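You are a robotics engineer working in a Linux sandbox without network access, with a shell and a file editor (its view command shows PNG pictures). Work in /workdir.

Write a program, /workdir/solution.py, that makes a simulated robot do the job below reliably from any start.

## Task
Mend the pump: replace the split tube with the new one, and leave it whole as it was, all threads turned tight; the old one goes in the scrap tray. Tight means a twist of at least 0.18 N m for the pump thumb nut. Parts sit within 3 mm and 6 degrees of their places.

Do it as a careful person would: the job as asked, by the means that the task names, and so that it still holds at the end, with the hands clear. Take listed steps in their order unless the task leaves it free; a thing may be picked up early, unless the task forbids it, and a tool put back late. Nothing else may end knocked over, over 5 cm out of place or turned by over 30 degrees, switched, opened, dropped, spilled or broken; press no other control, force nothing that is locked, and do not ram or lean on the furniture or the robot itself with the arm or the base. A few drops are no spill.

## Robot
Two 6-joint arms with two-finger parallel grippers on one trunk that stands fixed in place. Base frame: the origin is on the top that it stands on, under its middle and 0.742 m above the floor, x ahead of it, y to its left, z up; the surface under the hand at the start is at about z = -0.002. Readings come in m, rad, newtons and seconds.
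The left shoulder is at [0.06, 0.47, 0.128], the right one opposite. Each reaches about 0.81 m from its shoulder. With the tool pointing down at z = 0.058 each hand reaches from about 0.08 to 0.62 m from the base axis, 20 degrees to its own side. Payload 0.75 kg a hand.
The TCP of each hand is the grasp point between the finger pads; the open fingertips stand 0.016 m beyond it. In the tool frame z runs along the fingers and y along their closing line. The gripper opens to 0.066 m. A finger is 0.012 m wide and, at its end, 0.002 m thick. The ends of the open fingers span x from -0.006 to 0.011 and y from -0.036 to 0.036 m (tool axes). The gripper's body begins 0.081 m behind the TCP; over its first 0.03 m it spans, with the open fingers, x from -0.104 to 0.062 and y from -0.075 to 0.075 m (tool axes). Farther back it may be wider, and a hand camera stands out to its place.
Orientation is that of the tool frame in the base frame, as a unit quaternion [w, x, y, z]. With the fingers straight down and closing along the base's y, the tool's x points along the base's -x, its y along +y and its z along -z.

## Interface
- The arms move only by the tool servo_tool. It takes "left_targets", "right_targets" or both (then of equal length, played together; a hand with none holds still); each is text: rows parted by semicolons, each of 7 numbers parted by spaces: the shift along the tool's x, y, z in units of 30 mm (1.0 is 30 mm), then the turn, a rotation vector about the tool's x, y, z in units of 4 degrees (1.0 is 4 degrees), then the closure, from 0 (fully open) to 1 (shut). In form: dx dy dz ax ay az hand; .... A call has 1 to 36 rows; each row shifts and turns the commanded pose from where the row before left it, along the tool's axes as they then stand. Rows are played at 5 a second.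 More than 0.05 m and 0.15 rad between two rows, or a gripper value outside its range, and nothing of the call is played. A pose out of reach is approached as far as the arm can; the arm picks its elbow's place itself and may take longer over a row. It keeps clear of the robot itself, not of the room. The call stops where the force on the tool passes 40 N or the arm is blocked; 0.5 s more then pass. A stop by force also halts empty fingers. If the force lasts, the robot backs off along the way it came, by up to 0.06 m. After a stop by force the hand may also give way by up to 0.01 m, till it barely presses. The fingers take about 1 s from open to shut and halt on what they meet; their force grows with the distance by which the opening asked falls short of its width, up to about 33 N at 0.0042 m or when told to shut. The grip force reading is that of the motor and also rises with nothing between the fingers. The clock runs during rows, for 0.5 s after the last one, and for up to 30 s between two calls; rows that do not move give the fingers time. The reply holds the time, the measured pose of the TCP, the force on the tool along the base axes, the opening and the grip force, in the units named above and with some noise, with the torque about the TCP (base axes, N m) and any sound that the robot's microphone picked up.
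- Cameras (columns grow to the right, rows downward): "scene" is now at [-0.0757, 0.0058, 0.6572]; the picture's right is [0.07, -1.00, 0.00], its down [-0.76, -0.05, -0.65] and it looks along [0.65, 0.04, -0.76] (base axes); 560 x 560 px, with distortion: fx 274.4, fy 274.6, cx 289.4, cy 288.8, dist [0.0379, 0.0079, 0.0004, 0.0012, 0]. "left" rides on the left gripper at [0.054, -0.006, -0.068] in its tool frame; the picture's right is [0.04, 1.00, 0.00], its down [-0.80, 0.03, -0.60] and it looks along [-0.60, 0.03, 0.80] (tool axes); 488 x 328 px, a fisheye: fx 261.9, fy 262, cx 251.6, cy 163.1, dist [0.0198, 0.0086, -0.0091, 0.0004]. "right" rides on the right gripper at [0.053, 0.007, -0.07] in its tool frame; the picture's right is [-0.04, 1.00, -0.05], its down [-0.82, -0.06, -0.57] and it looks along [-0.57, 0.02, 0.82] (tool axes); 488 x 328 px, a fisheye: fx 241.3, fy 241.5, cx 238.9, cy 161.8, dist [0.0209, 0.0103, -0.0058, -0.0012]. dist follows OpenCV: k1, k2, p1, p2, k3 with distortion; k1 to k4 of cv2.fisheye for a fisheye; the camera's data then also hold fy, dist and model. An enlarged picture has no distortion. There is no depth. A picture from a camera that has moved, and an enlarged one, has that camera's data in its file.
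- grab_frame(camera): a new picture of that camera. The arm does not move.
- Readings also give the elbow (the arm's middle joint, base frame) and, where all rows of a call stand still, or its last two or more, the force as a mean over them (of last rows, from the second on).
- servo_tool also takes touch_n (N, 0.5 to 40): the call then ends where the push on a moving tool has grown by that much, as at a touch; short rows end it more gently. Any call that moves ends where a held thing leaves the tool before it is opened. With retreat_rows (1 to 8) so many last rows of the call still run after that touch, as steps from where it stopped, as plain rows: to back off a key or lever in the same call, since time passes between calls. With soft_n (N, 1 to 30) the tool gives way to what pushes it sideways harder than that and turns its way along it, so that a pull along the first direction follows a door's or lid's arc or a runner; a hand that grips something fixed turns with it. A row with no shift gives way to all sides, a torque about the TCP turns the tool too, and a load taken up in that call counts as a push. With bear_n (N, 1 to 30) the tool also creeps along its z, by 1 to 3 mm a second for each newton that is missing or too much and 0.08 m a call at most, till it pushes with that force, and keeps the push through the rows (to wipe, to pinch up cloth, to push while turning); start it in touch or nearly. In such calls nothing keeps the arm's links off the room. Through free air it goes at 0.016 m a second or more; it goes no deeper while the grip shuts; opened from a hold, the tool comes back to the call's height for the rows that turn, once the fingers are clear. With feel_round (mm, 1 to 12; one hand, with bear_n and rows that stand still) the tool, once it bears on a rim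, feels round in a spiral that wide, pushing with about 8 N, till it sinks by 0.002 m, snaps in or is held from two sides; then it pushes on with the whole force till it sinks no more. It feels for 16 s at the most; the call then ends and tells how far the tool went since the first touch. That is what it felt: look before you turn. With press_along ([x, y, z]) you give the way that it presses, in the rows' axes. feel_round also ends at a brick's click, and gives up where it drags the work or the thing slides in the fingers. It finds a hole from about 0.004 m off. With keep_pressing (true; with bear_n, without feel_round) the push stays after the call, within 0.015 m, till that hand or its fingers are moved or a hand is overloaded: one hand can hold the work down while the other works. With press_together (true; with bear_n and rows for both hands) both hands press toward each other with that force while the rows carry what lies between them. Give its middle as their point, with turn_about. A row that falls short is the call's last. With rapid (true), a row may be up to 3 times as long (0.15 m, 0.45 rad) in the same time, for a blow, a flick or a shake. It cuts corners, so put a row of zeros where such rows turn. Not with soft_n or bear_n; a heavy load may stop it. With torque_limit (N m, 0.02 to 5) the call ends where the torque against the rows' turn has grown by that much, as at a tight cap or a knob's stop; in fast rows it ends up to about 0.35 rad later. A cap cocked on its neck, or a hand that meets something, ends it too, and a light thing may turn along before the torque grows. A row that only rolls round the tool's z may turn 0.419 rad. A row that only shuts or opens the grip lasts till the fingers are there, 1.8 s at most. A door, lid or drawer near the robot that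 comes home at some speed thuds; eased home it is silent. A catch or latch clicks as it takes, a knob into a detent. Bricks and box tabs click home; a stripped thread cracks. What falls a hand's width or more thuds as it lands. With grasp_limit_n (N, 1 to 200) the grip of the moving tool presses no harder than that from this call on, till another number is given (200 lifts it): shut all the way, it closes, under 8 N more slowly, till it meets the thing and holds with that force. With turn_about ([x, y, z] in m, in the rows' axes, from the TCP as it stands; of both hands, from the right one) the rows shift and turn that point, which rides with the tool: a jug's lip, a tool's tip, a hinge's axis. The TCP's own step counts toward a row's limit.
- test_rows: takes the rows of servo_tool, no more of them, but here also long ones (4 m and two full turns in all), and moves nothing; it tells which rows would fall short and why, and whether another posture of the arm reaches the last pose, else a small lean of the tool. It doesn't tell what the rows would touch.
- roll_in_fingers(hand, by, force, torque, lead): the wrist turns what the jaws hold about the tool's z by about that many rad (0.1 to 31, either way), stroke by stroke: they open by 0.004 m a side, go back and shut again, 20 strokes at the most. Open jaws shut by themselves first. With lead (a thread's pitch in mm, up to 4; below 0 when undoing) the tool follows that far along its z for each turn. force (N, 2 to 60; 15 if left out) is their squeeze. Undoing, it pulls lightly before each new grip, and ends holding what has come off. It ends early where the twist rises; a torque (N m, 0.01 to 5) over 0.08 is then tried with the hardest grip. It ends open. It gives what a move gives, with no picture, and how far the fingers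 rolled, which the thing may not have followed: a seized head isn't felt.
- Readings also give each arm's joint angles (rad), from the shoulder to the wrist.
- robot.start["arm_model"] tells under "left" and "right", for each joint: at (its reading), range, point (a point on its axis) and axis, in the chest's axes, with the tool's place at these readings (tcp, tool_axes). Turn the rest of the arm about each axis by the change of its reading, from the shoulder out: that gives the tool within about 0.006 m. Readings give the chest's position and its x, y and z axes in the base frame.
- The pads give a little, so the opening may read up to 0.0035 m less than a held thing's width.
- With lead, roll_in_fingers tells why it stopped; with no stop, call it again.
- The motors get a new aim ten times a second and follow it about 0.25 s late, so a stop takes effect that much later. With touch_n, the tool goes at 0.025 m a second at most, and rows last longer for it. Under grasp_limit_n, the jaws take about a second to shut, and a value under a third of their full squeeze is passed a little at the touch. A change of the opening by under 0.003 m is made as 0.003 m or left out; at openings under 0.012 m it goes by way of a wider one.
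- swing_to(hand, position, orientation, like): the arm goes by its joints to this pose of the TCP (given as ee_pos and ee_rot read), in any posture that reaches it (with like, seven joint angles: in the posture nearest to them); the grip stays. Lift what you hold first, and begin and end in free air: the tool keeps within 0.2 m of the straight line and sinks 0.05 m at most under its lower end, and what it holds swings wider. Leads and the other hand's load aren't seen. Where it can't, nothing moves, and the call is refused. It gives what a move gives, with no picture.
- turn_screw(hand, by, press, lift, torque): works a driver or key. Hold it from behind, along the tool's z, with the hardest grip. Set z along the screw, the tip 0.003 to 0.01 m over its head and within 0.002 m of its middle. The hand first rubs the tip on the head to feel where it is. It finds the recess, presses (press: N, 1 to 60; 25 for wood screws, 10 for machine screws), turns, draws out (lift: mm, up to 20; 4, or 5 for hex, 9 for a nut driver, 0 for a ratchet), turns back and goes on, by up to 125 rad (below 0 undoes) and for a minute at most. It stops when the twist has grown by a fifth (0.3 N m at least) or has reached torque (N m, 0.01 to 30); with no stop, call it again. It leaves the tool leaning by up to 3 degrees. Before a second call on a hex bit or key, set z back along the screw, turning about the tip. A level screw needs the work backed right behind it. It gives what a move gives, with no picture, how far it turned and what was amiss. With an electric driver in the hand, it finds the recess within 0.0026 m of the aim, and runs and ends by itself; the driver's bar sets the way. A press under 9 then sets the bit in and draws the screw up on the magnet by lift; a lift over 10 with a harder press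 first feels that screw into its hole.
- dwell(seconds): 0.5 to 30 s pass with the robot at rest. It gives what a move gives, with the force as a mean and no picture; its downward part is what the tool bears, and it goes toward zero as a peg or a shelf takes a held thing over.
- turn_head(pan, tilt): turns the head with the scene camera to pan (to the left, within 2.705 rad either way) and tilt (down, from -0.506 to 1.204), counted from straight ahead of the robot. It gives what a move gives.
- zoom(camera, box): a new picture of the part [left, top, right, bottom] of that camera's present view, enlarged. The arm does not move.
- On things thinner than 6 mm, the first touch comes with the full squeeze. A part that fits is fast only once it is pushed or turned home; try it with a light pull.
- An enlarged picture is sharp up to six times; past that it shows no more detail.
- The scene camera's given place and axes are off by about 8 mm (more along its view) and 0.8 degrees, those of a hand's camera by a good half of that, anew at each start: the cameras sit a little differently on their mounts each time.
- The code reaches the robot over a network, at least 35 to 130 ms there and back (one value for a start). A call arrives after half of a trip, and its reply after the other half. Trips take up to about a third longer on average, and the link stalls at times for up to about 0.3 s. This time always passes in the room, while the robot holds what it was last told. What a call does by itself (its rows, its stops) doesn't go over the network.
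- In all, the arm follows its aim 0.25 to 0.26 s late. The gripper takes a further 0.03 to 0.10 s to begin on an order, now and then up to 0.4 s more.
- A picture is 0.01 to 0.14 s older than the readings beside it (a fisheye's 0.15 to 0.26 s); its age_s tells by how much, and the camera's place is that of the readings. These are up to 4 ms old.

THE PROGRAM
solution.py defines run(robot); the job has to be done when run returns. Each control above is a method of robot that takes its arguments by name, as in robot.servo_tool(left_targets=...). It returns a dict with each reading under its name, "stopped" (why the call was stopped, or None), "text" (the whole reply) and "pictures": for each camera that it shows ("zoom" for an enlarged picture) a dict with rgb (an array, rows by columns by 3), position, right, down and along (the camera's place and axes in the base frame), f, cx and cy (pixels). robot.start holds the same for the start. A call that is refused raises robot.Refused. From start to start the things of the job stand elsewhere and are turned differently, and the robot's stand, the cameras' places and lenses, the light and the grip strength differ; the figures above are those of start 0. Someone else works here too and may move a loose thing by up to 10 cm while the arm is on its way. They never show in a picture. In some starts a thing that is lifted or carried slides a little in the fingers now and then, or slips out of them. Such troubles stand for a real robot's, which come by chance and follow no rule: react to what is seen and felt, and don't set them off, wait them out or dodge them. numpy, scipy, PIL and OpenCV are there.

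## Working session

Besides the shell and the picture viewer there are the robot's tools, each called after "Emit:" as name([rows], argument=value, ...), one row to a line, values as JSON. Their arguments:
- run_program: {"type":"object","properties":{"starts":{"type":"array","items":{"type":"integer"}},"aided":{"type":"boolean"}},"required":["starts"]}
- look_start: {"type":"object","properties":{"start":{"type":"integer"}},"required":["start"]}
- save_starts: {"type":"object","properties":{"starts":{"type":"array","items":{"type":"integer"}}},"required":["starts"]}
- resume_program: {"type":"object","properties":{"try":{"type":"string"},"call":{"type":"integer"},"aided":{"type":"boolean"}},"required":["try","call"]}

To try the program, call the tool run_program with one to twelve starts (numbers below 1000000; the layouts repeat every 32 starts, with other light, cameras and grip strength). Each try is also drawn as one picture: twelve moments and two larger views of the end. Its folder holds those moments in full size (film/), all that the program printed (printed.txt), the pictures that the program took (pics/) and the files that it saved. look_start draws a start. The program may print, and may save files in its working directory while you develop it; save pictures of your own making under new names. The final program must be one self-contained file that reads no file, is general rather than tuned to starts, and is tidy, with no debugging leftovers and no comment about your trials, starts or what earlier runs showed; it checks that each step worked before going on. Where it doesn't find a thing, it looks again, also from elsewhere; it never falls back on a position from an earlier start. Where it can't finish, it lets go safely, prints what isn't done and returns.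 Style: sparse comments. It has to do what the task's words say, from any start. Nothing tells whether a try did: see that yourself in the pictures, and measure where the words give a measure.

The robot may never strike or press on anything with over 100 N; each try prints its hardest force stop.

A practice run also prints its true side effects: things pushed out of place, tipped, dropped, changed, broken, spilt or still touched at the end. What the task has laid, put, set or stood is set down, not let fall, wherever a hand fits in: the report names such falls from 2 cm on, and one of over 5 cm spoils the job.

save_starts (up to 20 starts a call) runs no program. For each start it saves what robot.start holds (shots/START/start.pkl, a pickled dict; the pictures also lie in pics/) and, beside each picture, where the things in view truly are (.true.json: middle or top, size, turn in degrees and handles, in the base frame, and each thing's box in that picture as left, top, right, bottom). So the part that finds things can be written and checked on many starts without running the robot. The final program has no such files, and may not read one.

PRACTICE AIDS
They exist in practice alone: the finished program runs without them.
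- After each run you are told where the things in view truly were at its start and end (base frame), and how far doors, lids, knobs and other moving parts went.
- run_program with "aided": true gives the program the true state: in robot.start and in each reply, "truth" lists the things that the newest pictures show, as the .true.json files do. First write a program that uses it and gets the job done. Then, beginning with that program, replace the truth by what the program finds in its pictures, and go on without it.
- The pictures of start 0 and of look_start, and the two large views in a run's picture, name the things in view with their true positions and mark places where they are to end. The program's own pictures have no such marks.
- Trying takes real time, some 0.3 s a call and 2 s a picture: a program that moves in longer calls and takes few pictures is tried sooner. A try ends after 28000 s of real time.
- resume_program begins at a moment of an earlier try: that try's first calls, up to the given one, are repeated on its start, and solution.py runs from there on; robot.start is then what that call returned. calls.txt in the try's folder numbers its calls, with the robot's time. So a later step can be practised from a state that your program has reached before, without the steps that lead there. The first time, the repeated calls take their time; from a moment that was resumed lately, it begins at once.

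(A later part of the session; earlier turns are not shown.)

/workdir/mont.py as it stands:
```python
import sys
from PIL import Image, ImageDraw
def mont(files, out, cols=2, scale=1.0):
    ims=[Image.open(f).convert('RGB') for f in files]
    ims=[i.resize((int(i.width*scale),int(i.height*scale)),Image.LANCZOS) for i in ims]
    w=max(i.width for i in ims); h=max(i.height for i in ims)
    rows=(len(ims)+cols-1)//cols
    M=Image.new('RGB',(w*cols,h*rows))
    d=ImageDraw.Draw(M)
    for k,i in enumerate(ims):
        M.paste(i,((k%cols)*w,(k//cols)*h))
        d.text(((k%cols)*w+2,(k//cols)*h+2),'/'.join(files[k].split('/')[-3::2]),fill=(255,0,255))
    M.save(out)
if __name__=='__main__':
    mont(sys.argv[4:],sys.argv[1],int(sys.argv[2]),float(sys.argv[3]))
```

View /tmp/a.png

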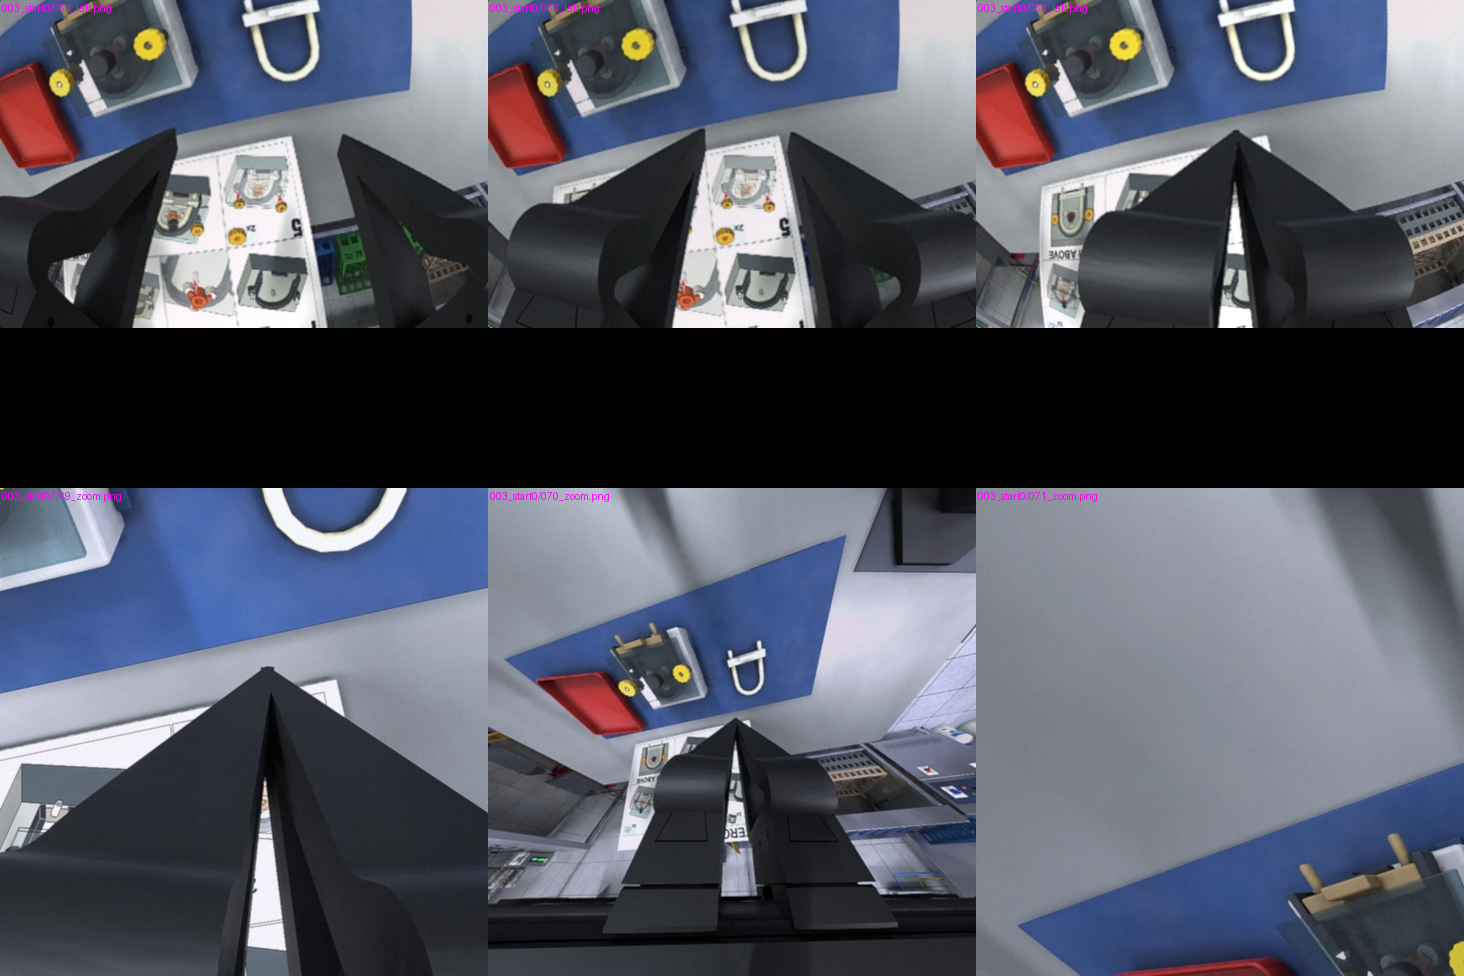

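```bash
mkdir -p /workdir/dev && cd /workdir/dev; cat > base.py <<'EOF'
import numpy as np, cv2, pickle
from scipy.spatial.transform import Rotation as Rot

def pose(R=None, p=(0,0,0)):
    T=np.eye(4)
    if R is not None: T[:3,:3]=R
    T[:3,3]=p
    return T
def rotv(v): return Rot.from_rotvec(np.array(v,float)).as_matrix()
def logr(R): return Rot.from_matrix(R[:3,:3]).as_rotvec()
def rz(a): return rotv([0,0,a])
def inv(T): return pose(T[:3,:3].T, -T[:3,:3].T@T[:3,3])
def app(T,P): return np.asarray(P)@T[:3,:3].T+T[:3,3]
DOWN=np.diag([-1.,1,-1])

class Chain:
    def __init__(s, model, chest):
        use=[0,1,3,4,5,6]
        s.at=np.array(model['at'])[use]; s.range=np.array(model['range'])[use]
        s.point=np.array(model['point'])[use]+chest
        s.axis=np.array(model['axis'])[use]; s.axis/=np.linalg.norm(s.axis,axis=1)[:,None]
        s.home=pose(Rot.from_matrix(np.array(model['tool_axes']).T).as_matrix(), np.array(model['tcp'])+chest)
    def fk(s,q):
        T=np.eye(4); A=[];P=[]
        for a,p,d in zip(s.axis,s.point,q-s.at):
            A.append(T[:3,:3]@a); P.append(app(T,p))
            R=rotv(a*d); T=T@pose(R,p-R@p)
        T=T@s.home
        return T, np.vstack([np.cross(A,T[:3,3]-np.array(P)).T, np.array(A).T])
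    def ik(s,T,q):
        q=np.array(q,float)
        for _ in range(40):
            F,J=s.fk(q)
            e=np.r_[T[:3,3]-F[:3,3], logr(T[:3,:3]@F[:3,:3].T)]
            if np.abs(e).max()<1e-6: break
            d=np.linalg.solve(J.T@J+1e-6*np.eye(6),J.T@e)
            q+=d*min(1,0.3/np.abs(d).max())
        return q

class Rec:
    def __init__(s, robot):
        s.robot=robot; s.start=robot.start; s.Refused=robot.Refused; s.log=[('start',{},robot.start)]; s.last=robot.start
    def __getattr__(s,n):
        def f(**k):
            r=getattr(s.robot,n)(**k)
            s.log.append((n,k,r))
            if 'left_ee_pos' in r: s.last=r
            return r
        return f
    def note(s,**k): s.log.append(('note',k,{}))
    def save(s): pickle.dump(s.log,open('log.pkl','wb'))

def read_pose(r,side):
    w,x,y,z=r[side+'_ee_rot']
    return pose(Rot.from_quat([x,y,z,w]).as_matrix(), r[side+'_ee_pos'])

class Arm:
    def __init__(s,robot,side):
        s.r=robot; s.side=side; s.cmd=s.read(); s.grip=1-robot.start[side+'_finger_gap']/0.0659
        if 'arm_model' in robot.start: s.chain=Chain(robot.start['arm_model'][side], np.array(robot.start['chest position']))
    def read(s): return read_pose(s.r.last,s.side)
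    def q(s): return np.array(s.r.last[s.side+'_joint angles'])[[0,1,3,4,5,6]]
    def rows(s,poses):
        out=[];T=s.cmd
        for P in poses:
            D=inv(T)@P; T=P
            out.append(' '.join('%.5f'%v for v in np.r_[D[:3,3]/0.03, np.degrees(logr(D))/4, np.clip(s.grip,0,1)]))
        return ';'.join(out)
    def play(s,poses,**k):
        for i in range(0,len(poses),36):
            r=s.r.servo_tool(**{s.side+'_targets':s.rows(poses[i:i+36])},**k)
            s.cmd=poses[i:i+36][-1]
            s.r.note(side=s.side,cmd=s.cmd)
            if r['stopped']:
                print('stopped',r['stopped']); s.cmd=s.read(); break
        return r
    def line(s,A,B,step=0.03,turn=0.12):
        v=logr(inv(A)@B); d=B[:3,3]-A[:3,3]
        n=int(max(1,np.ceil(max(np.linalg.norm(d)/step,np.linalg.norm(v)/turn))))
        return [pose(A[:3,:3]@rotv(v*i/n),A[:3,3]+d*i/n) for i in range(1,n+1)]
    def move(s,T,step=0.03,turn=0.12,rest=0,**k):
        return s.play(s.line(s.cmd,T,step,turn)+[T]*rest,**k)
EOF
cat > t1.py <<'EOF'
def run(robot):
    R=Rec(robot)
    try:
        L=Arm(R,'left'); Q=Arm(R,'right')
        print(R.test_rows(left_targets='0 0 0 0 0 0 0')['text'])
        print(R.test_rows(left_targets='0 -15 0 0 0 0 0'))
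        Q.move(pose(DOWN,[0.3,-0.3,0.25]))
        T0=pose(rz(0.2)@DOWN,[0.30,0.05,0.15])
        L.move(T0)
        q0=L.chain.ik(T0,L.q())
        rng=np.random.default_rng(0)
        for amp in (0.03,0.012,0.005):
            for i in range(30):
                q=q0+rng.uniform(-1,1,6)*amp*np.array([1,.6,.6,2,2,2])
                L.move(L.chain.fk(q)[0],step=0.01,rest=0)
                if i%3==0: L.move(L.cmd,rest=2)
    finally: R.save()
EOF
cat base.py t1.py > ../solution.py
```

```text
(no output)
```

Emit:
run_program(starts=[0], aided=true)

```text
start 0: the program ran to its end; ended at 127 s after 124 calls; force stops 0; side effects: none; picture: runs/004_start0/film.png
truly, at the start (base frame, m): pump rotor middle [0.316, 0.021, 0.068], turned -77.0 degrees; new tube middle [0.318, 0.197, 0.024], turned -75.0 degrees; pump cover middle [0.312, 0.02, 0.088], turned -77.0 degrees; pump thumb nut middle [0.3, 0.071, 0.09], turned -77.0 degrees; pump thumb nut middle [0.324, -0.03, 0.091], turned 3.0 degrees; split tube middle [0.296, 0.017, 0.075], turned -77.0 degrees; scrap tray top [0.396, -0.193, 0.013], turned 95.0 degrees; detergent pump middle [0.312, 0.021, 0.053], turned -77.0 degrees; scrap tray middle [0.396, -0.193, 0.021], turned 95.0 degrees; detergent pump board middle [0.33, 0.025, 0.009], turned -77.0 degrees; detergent pump leaflet middle [0.597, 0.032, 0.13], turned -77.0 degrees
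truly, at the end (base frame, m): pump rotor middle [0.316, 0.021, 0.068], turned -77.0 degrees; new tube middle [0.318, 0.197, 0.024], turned -75.0 degrees; pump cover middle [0.312, 0.02, 0.088], turned -77.0 degrees; pump thumb nut middle [0.3, 0.071, 0.09], turned -77.0 degrees; pump thumb nut middle [0.324, -0.03, 0.091], turned 3.0 degrees; split tube middle [0.296, 0.017, 0.075], turned -77.0 degrees; scrap tray top [0.396, -0.193, 0.013], turned 95.0 degrees; detergent pump middle [0.312, 0.021, 0.053], turned -77.0 degrees; detergent pump board middle [0.33, 0.025, 0.009], turned -77.0 degrees; scrap tray middle [0.396, -0.193, 0.021], turned 95.0 degrees; detergent pump leaflet middle [0.597, 0.032, 0.13], turned -77.0 degrees
every row is in reach
{'stopped': None, 'text': 'left hand would fall short: row 1 (row 1: the arm is stretched; short by 0.312 m and 0.0 rad; no clear posture reaches the last pose from here)', 'left hand would fall short': 'row 1 (row 1: the arm is stretched; short by 0.312 m and 0.0 rad; no clear posture reaches the last pose from here)', 'truth': [{'name': 'pump rotor', 'centre': [0.316, 0.021, 0.068], 'size': [0.045, 0.041, 0.017], 'yaw': -77.0, 'tilt': 0, 'foot_top_z': [0.06, 0.077]}, {'name': 'new tube', 'centre': [0.318, 0.197, 0.024], 'size': [0.08, 0.108, 0.033], 'yaw': -75.0, 'tilt': 0, 'foot_top_z': [0.007, 0.041]}, {'name': 'pump cover', 'centre': [0.312, 0.02, 0.088], 'size': [0.126, 0.094, 0.02], 'yaw': -77.0, 'tilt': 0, 'foot_top_z': [0.079, 0.098]}, {'name': 'pump thumb nut', 'centre': [0.3, 0.071, 0.09], 'size': [0.026, 0.026, 0.014], 'yaw': -77.0, 'tilt': 0, 'foot_top_z': [0.083, 0.097]}, {'name': 'pump thumb nut', 'centre': [0.324, -0.03, 0.091], 'size': [0.026, 0.026, 0.014], 'yaw': 3.0, 'tilt': 0, 'foot_top_z': [0.084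, 0.098]}, {'name': 'split tube', 'centre': [0.296, 0.017, 0.075], 'size': [0.08, 0.108, 0.033], 'yaw': -77.0, 'tilt': 0, 'foot_top_z': [0.058, 0.092]}, {'name': 'scrap tray', 'top': [0.396, -0.193, 0.013], 'size': [0.144, 0.154], 'yaw': 95.0}, {'name': 'detergent pump', 'centre': [0.312, 0.021, 0.053], 'size': [0.13, 0.121, 0.089], 'yaw': -77.0, 'tilt': 0, 'foot_top_z': [0.009, 0.098]}, {'name': 'scrap tray', 'centre': [0.396, -0.193, 0.021], 'size': [0.15, 0.16, 0.025], 'yaw': 95.0, 'tilt': 0, 'foot_top_z': [0.009, 0.034]}, {'name': 'detergent pump board', 'centre': [0.33, 0.025, 0.009], 'size': [0.669, 0.242, 0.022], 'yaw': -77.0, 'tilt': 0, 'foot_top_z': [-0.002, 0.02]}, {'name': 'detergent pump leaflet', 'centre': [0.597, 0.032, 0.13], 'size': [0.42, 0.193, 0.265], 'yaw': -77.0, 'tilt': 0, 'foot_top_z': [-0.002, 0.263]}], 'pictures': {}}
```

```bash
cd /workdir; ls runs; python3 -c "import matplotlib; print(matplotlib.__version__)"; pip list 2>/dev/null | head -50; which gcc g++
```

```text
002_start0
003_start0
004_start0Traceback (most recent call last):
  File "<string>", line 1, in <module>
    import matplotlib; print(matplotlib.__version__)
    ^^^^^^^^^^^^^^^^^
ModuleNotFoundError: No module named 'matplotlib'
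which: no gcc in (/usr/local/sbin:/usr/local/bin:/usr/sbin:/usr/bin:/sbin:/bin)
which: no g++ in (/usr/local/sbin:/usr/local/bin:/usr/sbin:/usr/bin:/sbin:/bin)
```

```bash
cd /workdir/dev; cat > plot.py <<'EOF'
import numpy as np, cv2
def panel(series,title='',w=500,h=330):
    im=np.full((h,w,3),255,np.uint8)
    X=np.concatenate([np.ravel(s[0]) for s in series]);Y=np.concatenate([np.ravel(s[1]) for s in series])
    x0,x1,y0,y1=X.min(),X.max()+1e-9,Y.min(),Y.max()+1e-9
    f=lambda x,y:(int(40+(x-x0)/(x1-x0)*(w-50)),int(h-25-(y-y0)/(y1-y0)*(h-45)))
    if x0<0<x1: cv2.line(im,f(0,y0),f(0,y1),(200,200,200))
    if y0<0<y1: cv2.line(im,f(x0,0),f(x1,0),(200,200,200))
    cols=[(200,0,0),(0,0,220),(0,150,0),(0,150,200),(150,0,150),(0,0,0)]
    for k,s in enumerate(series):
        pts=[f(x,y) for x,y in zip(s[0],s[1])]
        for p in pts: cv2.circle(im,p,2,cols[k%6],-1)
        if len(s)>2: cv2.polylines(im,[np.array(pts)],False,cols[k%6])
    t=lambda s,p:cv2.putText(im,s,p,0,0.4,(0,0,0))
    t(title,(100,12));t('%.3g'%x0,(40,h-8));t('%.3g'%x1,(w-50,h-8));t('%.3g'%y0,(0,h-25));t('%.3g'%y1,(0,25))
    return im
def grid(ps,cols,out):
    ps=list(ps)
    while len(ps)%cols: ps.append(np.zeros_like(ps[0]))
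    cv2.imwrite(out,np.vstack([np.hstack(ps[i:i+cols]) for i in range(0,len(ps),cols)]))
EOF
cat > a1.py <<'EOF'
from base import *; from plot import *
np.set_printoptions(precision=1,suppress=True,linewidth=170)
log=pickle.load(open('../runs/004_start0/log.pkl','rb'))
st=log[0][2]; ch=Chain(st['arm_model']['left'],np.array(st['chest position']))
D=[]
for i,(n,k,r) in enumerate(log):
    if n=='note' and k['side']=='left':
        r=log[i-1][2]; qr=np.array(r['left_joint angles'])[[0,1,3,4,5,6]]
        qc=ch.ik(k['cmd'],qr); qm=ch.ik(read_pose(r,'left'),qr)
        tau=ch.fk(qm)[1].T@np.r_[r['left_wrist_force'],r['left_torque']]
        D.append((qc,qm,qr,tau))
D=np.array(D)
print('ik-read',(D[:,1]-D[:,2]).mean(0)*1e3,(D[:,1]-D[:,2]).std(0)*1e3)
ps=[]
for j in range(6):
    ps.append(panel([((D[1:,0,j]-D[:-1,1,j])*1e3,(D[1:,0,j]-D[1:,1,j])*1e3)],f'j{j} cmd-prev vs cmd-final'))
for j in range(6):
    ps.append(panel([((D[1:,0,j]-D[1:,1,j])*1e3,D[1:,3,j])],f'j{j} err vs tau'))
grid(ps,3,'/tmp/a.png')
EOF
python3 a1.py
```

```text
ik-read [ 0.  -0.4 -0.1 -0.1  0.2 -0.2] [0.6 0.8 1.3 1.  1.3 1.2]
```

View /tmp/a.png

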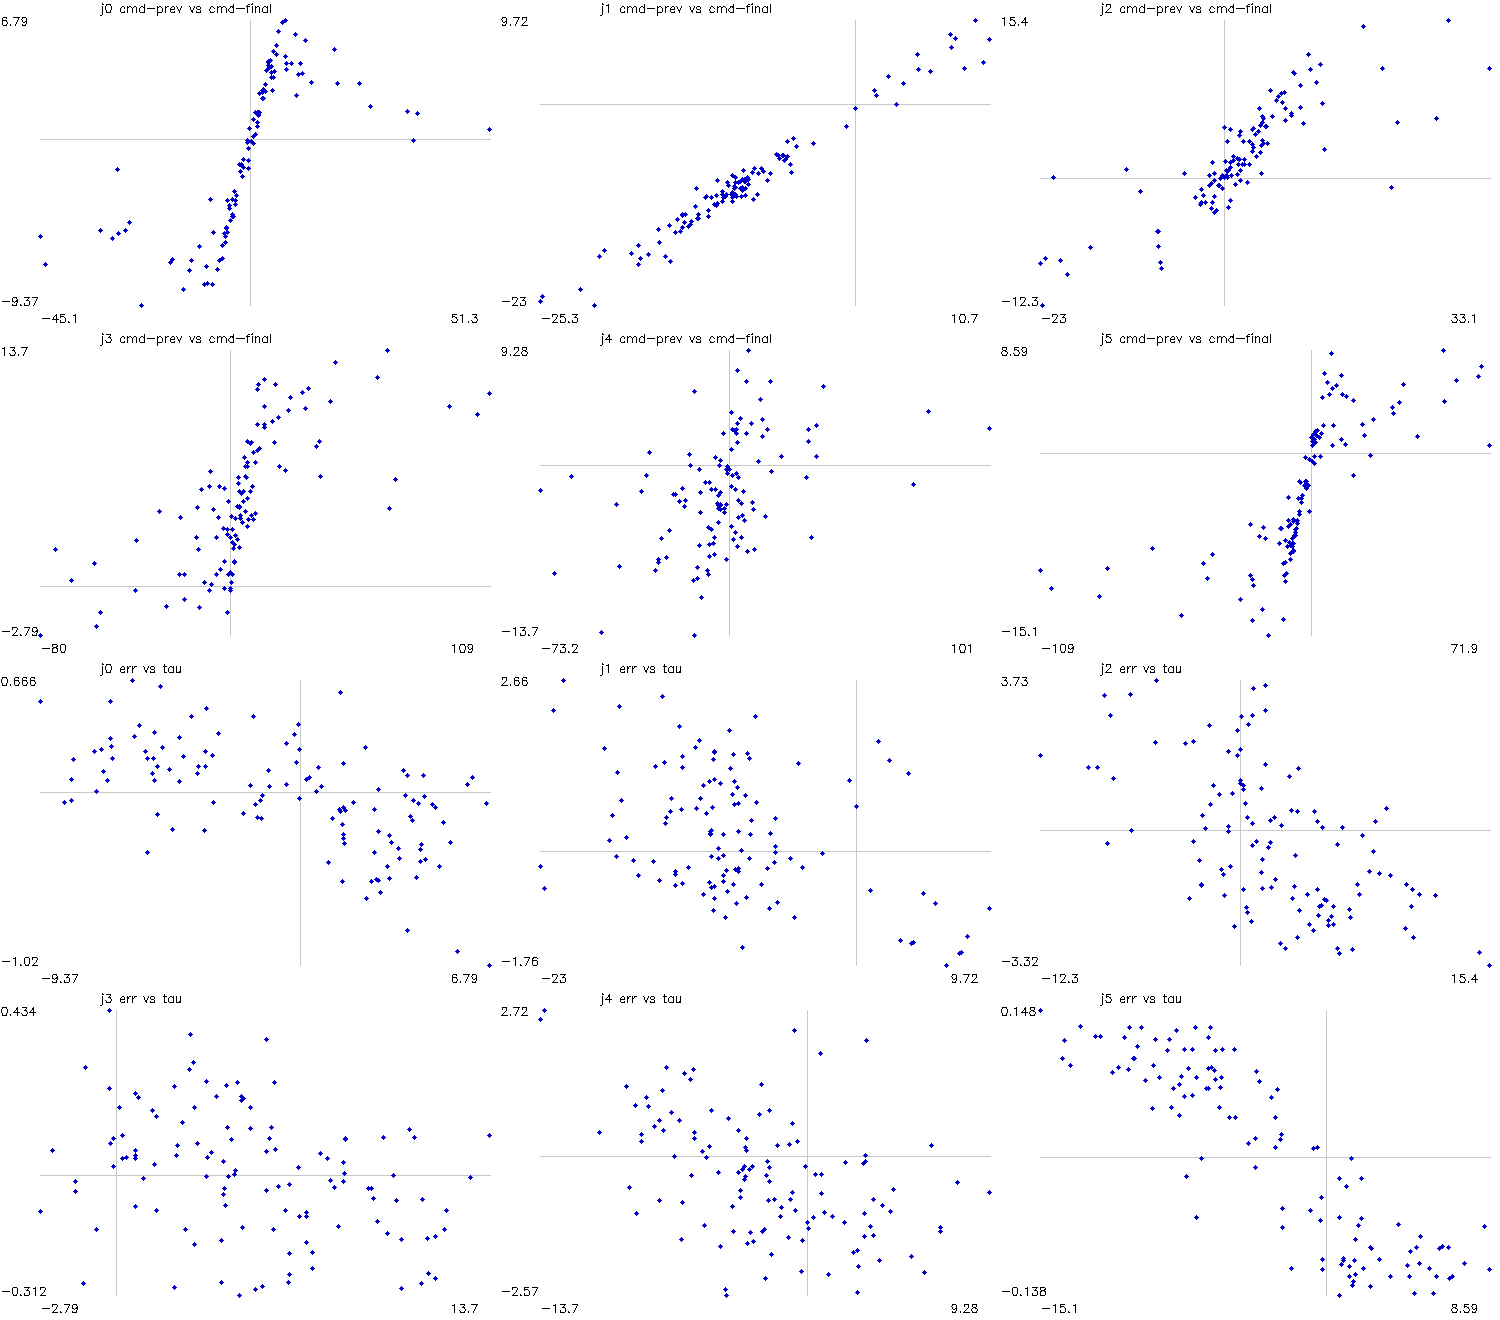

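```bash
cd /workdir/dev; cat >> a1.py <<'EOF'
ps=[];n=np.arange(len(D))
for j in range(6):
    m=D[:,0,j].mean()
    ps.append(panel([(n,(D[:,0,j]-m)*1e3,1),(n,(D[:,1,j]-m)*1e3,1),(n,(D[:,2,j]-m)*1e3)],f'j{j} cmd(blue) meas(red)',w=800,h=380))
grid(ps,2,'/tmp/a.png')
EOF
python3 a1.py
```

```text
ik-read [ 0.  -0.4 -0.1 -0.1  0.2 -0.2] [0.6 0.8 1.3 1.  1.3 1.2]
```

View /tmp/a.png

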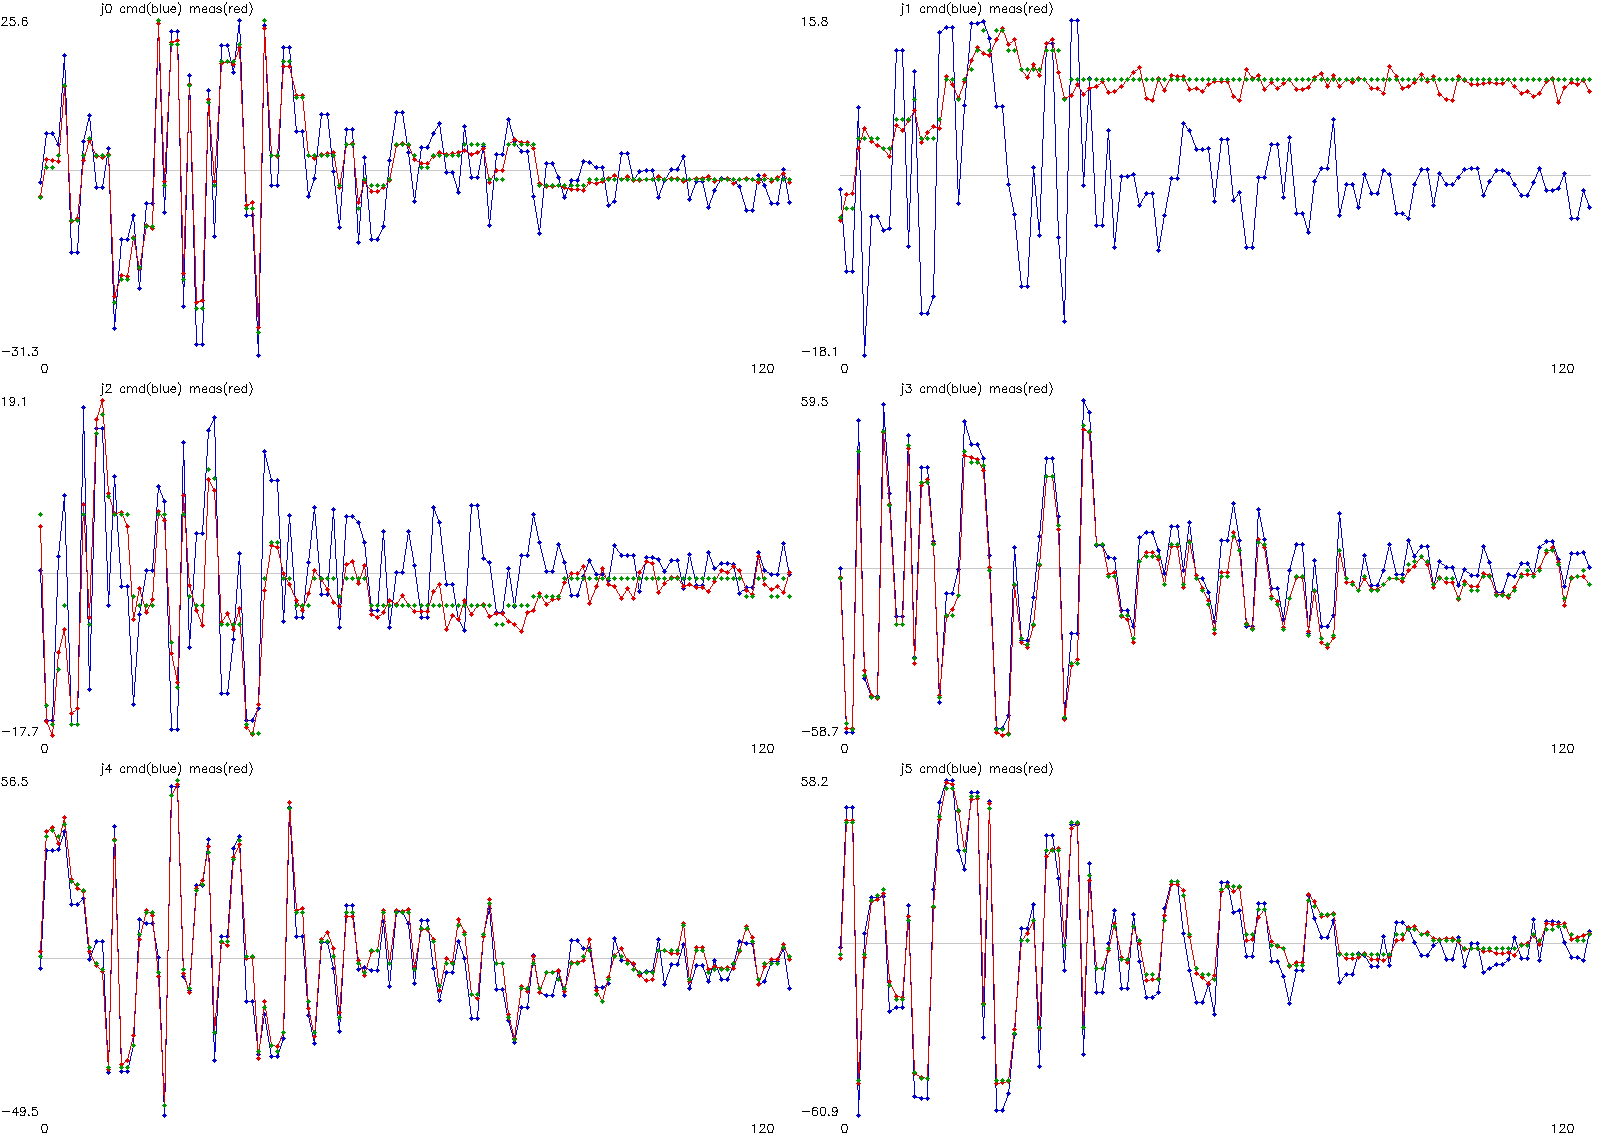

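```bash
cd /workdir/dev; cat >> base.py <<'EOF'

def cam_pose(p):
    U,_,V=np.linalg.svd(np.column_stack([p['right'],p['down'],p['along']]))
    return pose(U@V,p['position'])
def distort(p,xy):
    xy=np.asarray(xy,float); r=np.maximum(np.hypot(xy[...,0],xy[...,1]),1e-9); k=p.get('dist')
    if k is None: g=np.ones_like(r)
    elif p.get('model')=='fisheye':
        t=np.arctan(r); g=t*(1+k[0]*t**2+k[1]*t**4+k[2]*t**6+k[3]*t**8)/r
    else: g=1+k[0]*r**2+k[1]*r**4
    return xy*g[...,None]*[p['f'],p.get('fy',p['f'])]+[p['cx'],p['cy']]
def zoom_on(R,cam,lens,C,centre,radius):
    d=np.array([[1,0,0],[-1,0,0],[0,1,0],[0,-1,0]])*radius
    P=app(inv(C),centre)+d; xy=P[:,:2]/P[:,2:]
    (x0,y0),(x1,y1)=xy.min(0),xy.max(0)
    c=distort(lens,[[x0,y0],[x0,y1],[x1,y0],[x1,y1]])
    h,w=lens['rgb'].shape[:2]
    b=np.clip([max(c[0,0],c[1,0]),max(c[0,1],c[2,1]),min(c[2,0],c[3,0]),min(c[1,1],c[3,1])],0,[w,h,w,h])
    return R.zoom(camera=cam,box=[int(round(v)) for v in b])['pictures']['zoom']
def mount(R,side): return inv(read_pose(R.start,side))@cam_pose(R.start['pictures'][side])
def things(r): 
    d={}
    for t in r['truth']:
        if 'centre' in t: d.setdefault(t['name'],[]).append(t)
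    return d
EOF
cat > t2.py <<'EOF'
def run(robot):
    R=Rec(robot)
    try:
        A={s:Arm(R,s) for s in ('left','right')}
        th=things(R.start); pump=np.array(th['detergent pump'][0]['centre'])+[0,0,0.02]; tube=np.array(th['new tube'][0]['centre'])
        def view(side,target,yaw,pitch,dist,zs):
            a=A[side]; M=mount(R,side)
            Rt=rz(np.radians(yaw))@DOWN@rotv([0,np.radians(pitch),0])
            pt=app(M,np.array([0,-0.35,1])*dist)
            a.move(pose(Rt,target-Rt@pt),rest=1)
            for c,rad in zs: zoom_on(R,side,R.start['pictures'][side],a.read()@M,target+c,rad)
        A['right'].move(pose(DOWN,[0.3,-0.33,0.25]))
        A['left'].move(pose(DOWN,[0.3,0.36,0.25]))
        S=R.start['pictures']['scene']
        zoom_on(R,'scene',S,cam_pose(S),pump,0.11); zoom_on(R,'scene',S,cam_pose(S),tube,0.11)
        z=np.zeros(3)
        view('left',tube,0,0,0.2,[(z,0.075)])
        view('left',tube,-80,0,0.18,[(z,0.075)])
        view('left',tube,-80,-40,0.2,[(z,0.075)])
        view('left',tube,15,-40,0.2,[(z,0.075)])
        view('left',tube,-150,0,0.2,[(z,0.075)])
        A['left'].move(pose(DOWN,[0.3,0.2,0.2]))
        view('left',pump,13,20,0.22,[(z,0.09)])
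        view('left',pump,0,0,0.18,[(z,0.09),([-0.05,0,0],0.05)])
        view('left',pump,-77,0,0.18,[(z,0.09),([-0.05,0,0],0.05)])
        view('left',pump,-77,-55,0.2,[(z,0.09),([-0.04,0,0],0.045)])
        view('left',pump,-30,-45,0.2,[(z,0.09),([-0.05,0,0],0.05)])
        A['left'].move(pose(DOWN,[0.3,0.33,0.25]))
        view('right',pump,13,0,0.18,[(z,0.09)])
        view('right',pump,13,-45,0.2,[(z,0.09),([-0.05,-0.01,0],0.055)])
        view('right',pump,103,-55,0.2,[(z,0.09),([-0.04,-0.02,0],0.045)])
        view('right',pump,140,0,0.2,[(z,0.09)])
        tip=np.array([0.3,0.05,0.17])
        view('right',tip,90,-65,0.24,[])
        for yaw,g in ((0,0.6),(-90,0.6)):
            A['left'].grip=g
            A['left'].move(pose(rz(np.radians(yaw))@DOWN,tip),rest=2)
            zoom_on(R,'right',R.start['pictures']['right'],A['right'].read()@mount(R,'right'),tip+[0,0,0.01],0.045)
            zoom_on(R,'right',R.start['pictures']['right'],A['right'].read()@mount(R,'right'),tip+[0,0,0.06],0.14)
    finally: R.save()
EOF
cat base.py t2.py > ../solution.py
```

```text
(no output)
```

Emit:
run_program(starts=[0], aided=true)

```text
start 0: the program ran to its end; ended at 65 s after 47 calls; force stops 0; side effects: none; picture: runs/005_start0/film.png
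truly, at the start (base frame, m): pump rotor middle [0.316, 0.021, 0.068], turned -77.0 degrees; new tube middle [0.318, 0.197, 0.024], turned -75.0 degrees; pump cover middle [0.312, 0.02, 0.088], turned -77.0 degrees; pump thumb nut middle [0.3, 0.071, 0.09], turned -77.0 degrees; pump thumb nut middle [0.324, -0.03, 0.091], turned 3.0 degrees; split tube middle [0.296, 0.017, 0.075], turned -77.0 degrees; scrap tray top [0.396, -0.193, 0.013], turned 95.0 degrees; detergent pump middle [0.312, 0.021, 0.053], turned -77.0 degrees; scrap tray middle [0.396, -0.193, 0.021], turned 95.0 degrees; detergent pump board middle [0.33, 0.025, 0.009], turned -77.0 degrees; detergent pump leaflet middle [0.597, 0.032, 0.13], turned -77.0 degrees
truly, at the end (base frame, m): pump rotor middle [0.316, 0.021, 0.068], turned -77.0 degrees; new tube middle [0.318, 0.197, 0.024], turned -75.0 degrees; pump cover middle [0.312, 0.02, 0.088], turned -77.0 degrees; pump thumb nut middle [0.3, 0.071, 0.09], turned -77.0 degrees; pump thumb nut middle [0.324, -0.03, 0.091], turned 3.0 degrees; split tube middle [0.296, 0.017, 0.075], turned -77.0 degrees; scrap tray top [0.396, -0.193, 0.013], turned 95.0 degrees; detergent pump middle [0.312, 0.021, 0.053], turned -77.0 degrees; detergent pump board middle [0.33, 0.025, 0.009], turned -77.0 degrees; scrap tray middle [0.396, -0.193, 0.021], turned 95.0 degrees; detergent pump leaflet middle [0.597, 0.032, 0.13], turned -77.0 degrees
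```

```bash
cd /workdir; F=($(ls runs/005_start0/pics/*zoom.png)); echo ${#F[@]}; python3 mont.py /tmp/a.png 4 0.9 ${F[@]:2:12};  python3 mont.py /tmp/b.png 4 0.9 ${F[@]:14:12}
```

```text
26
```

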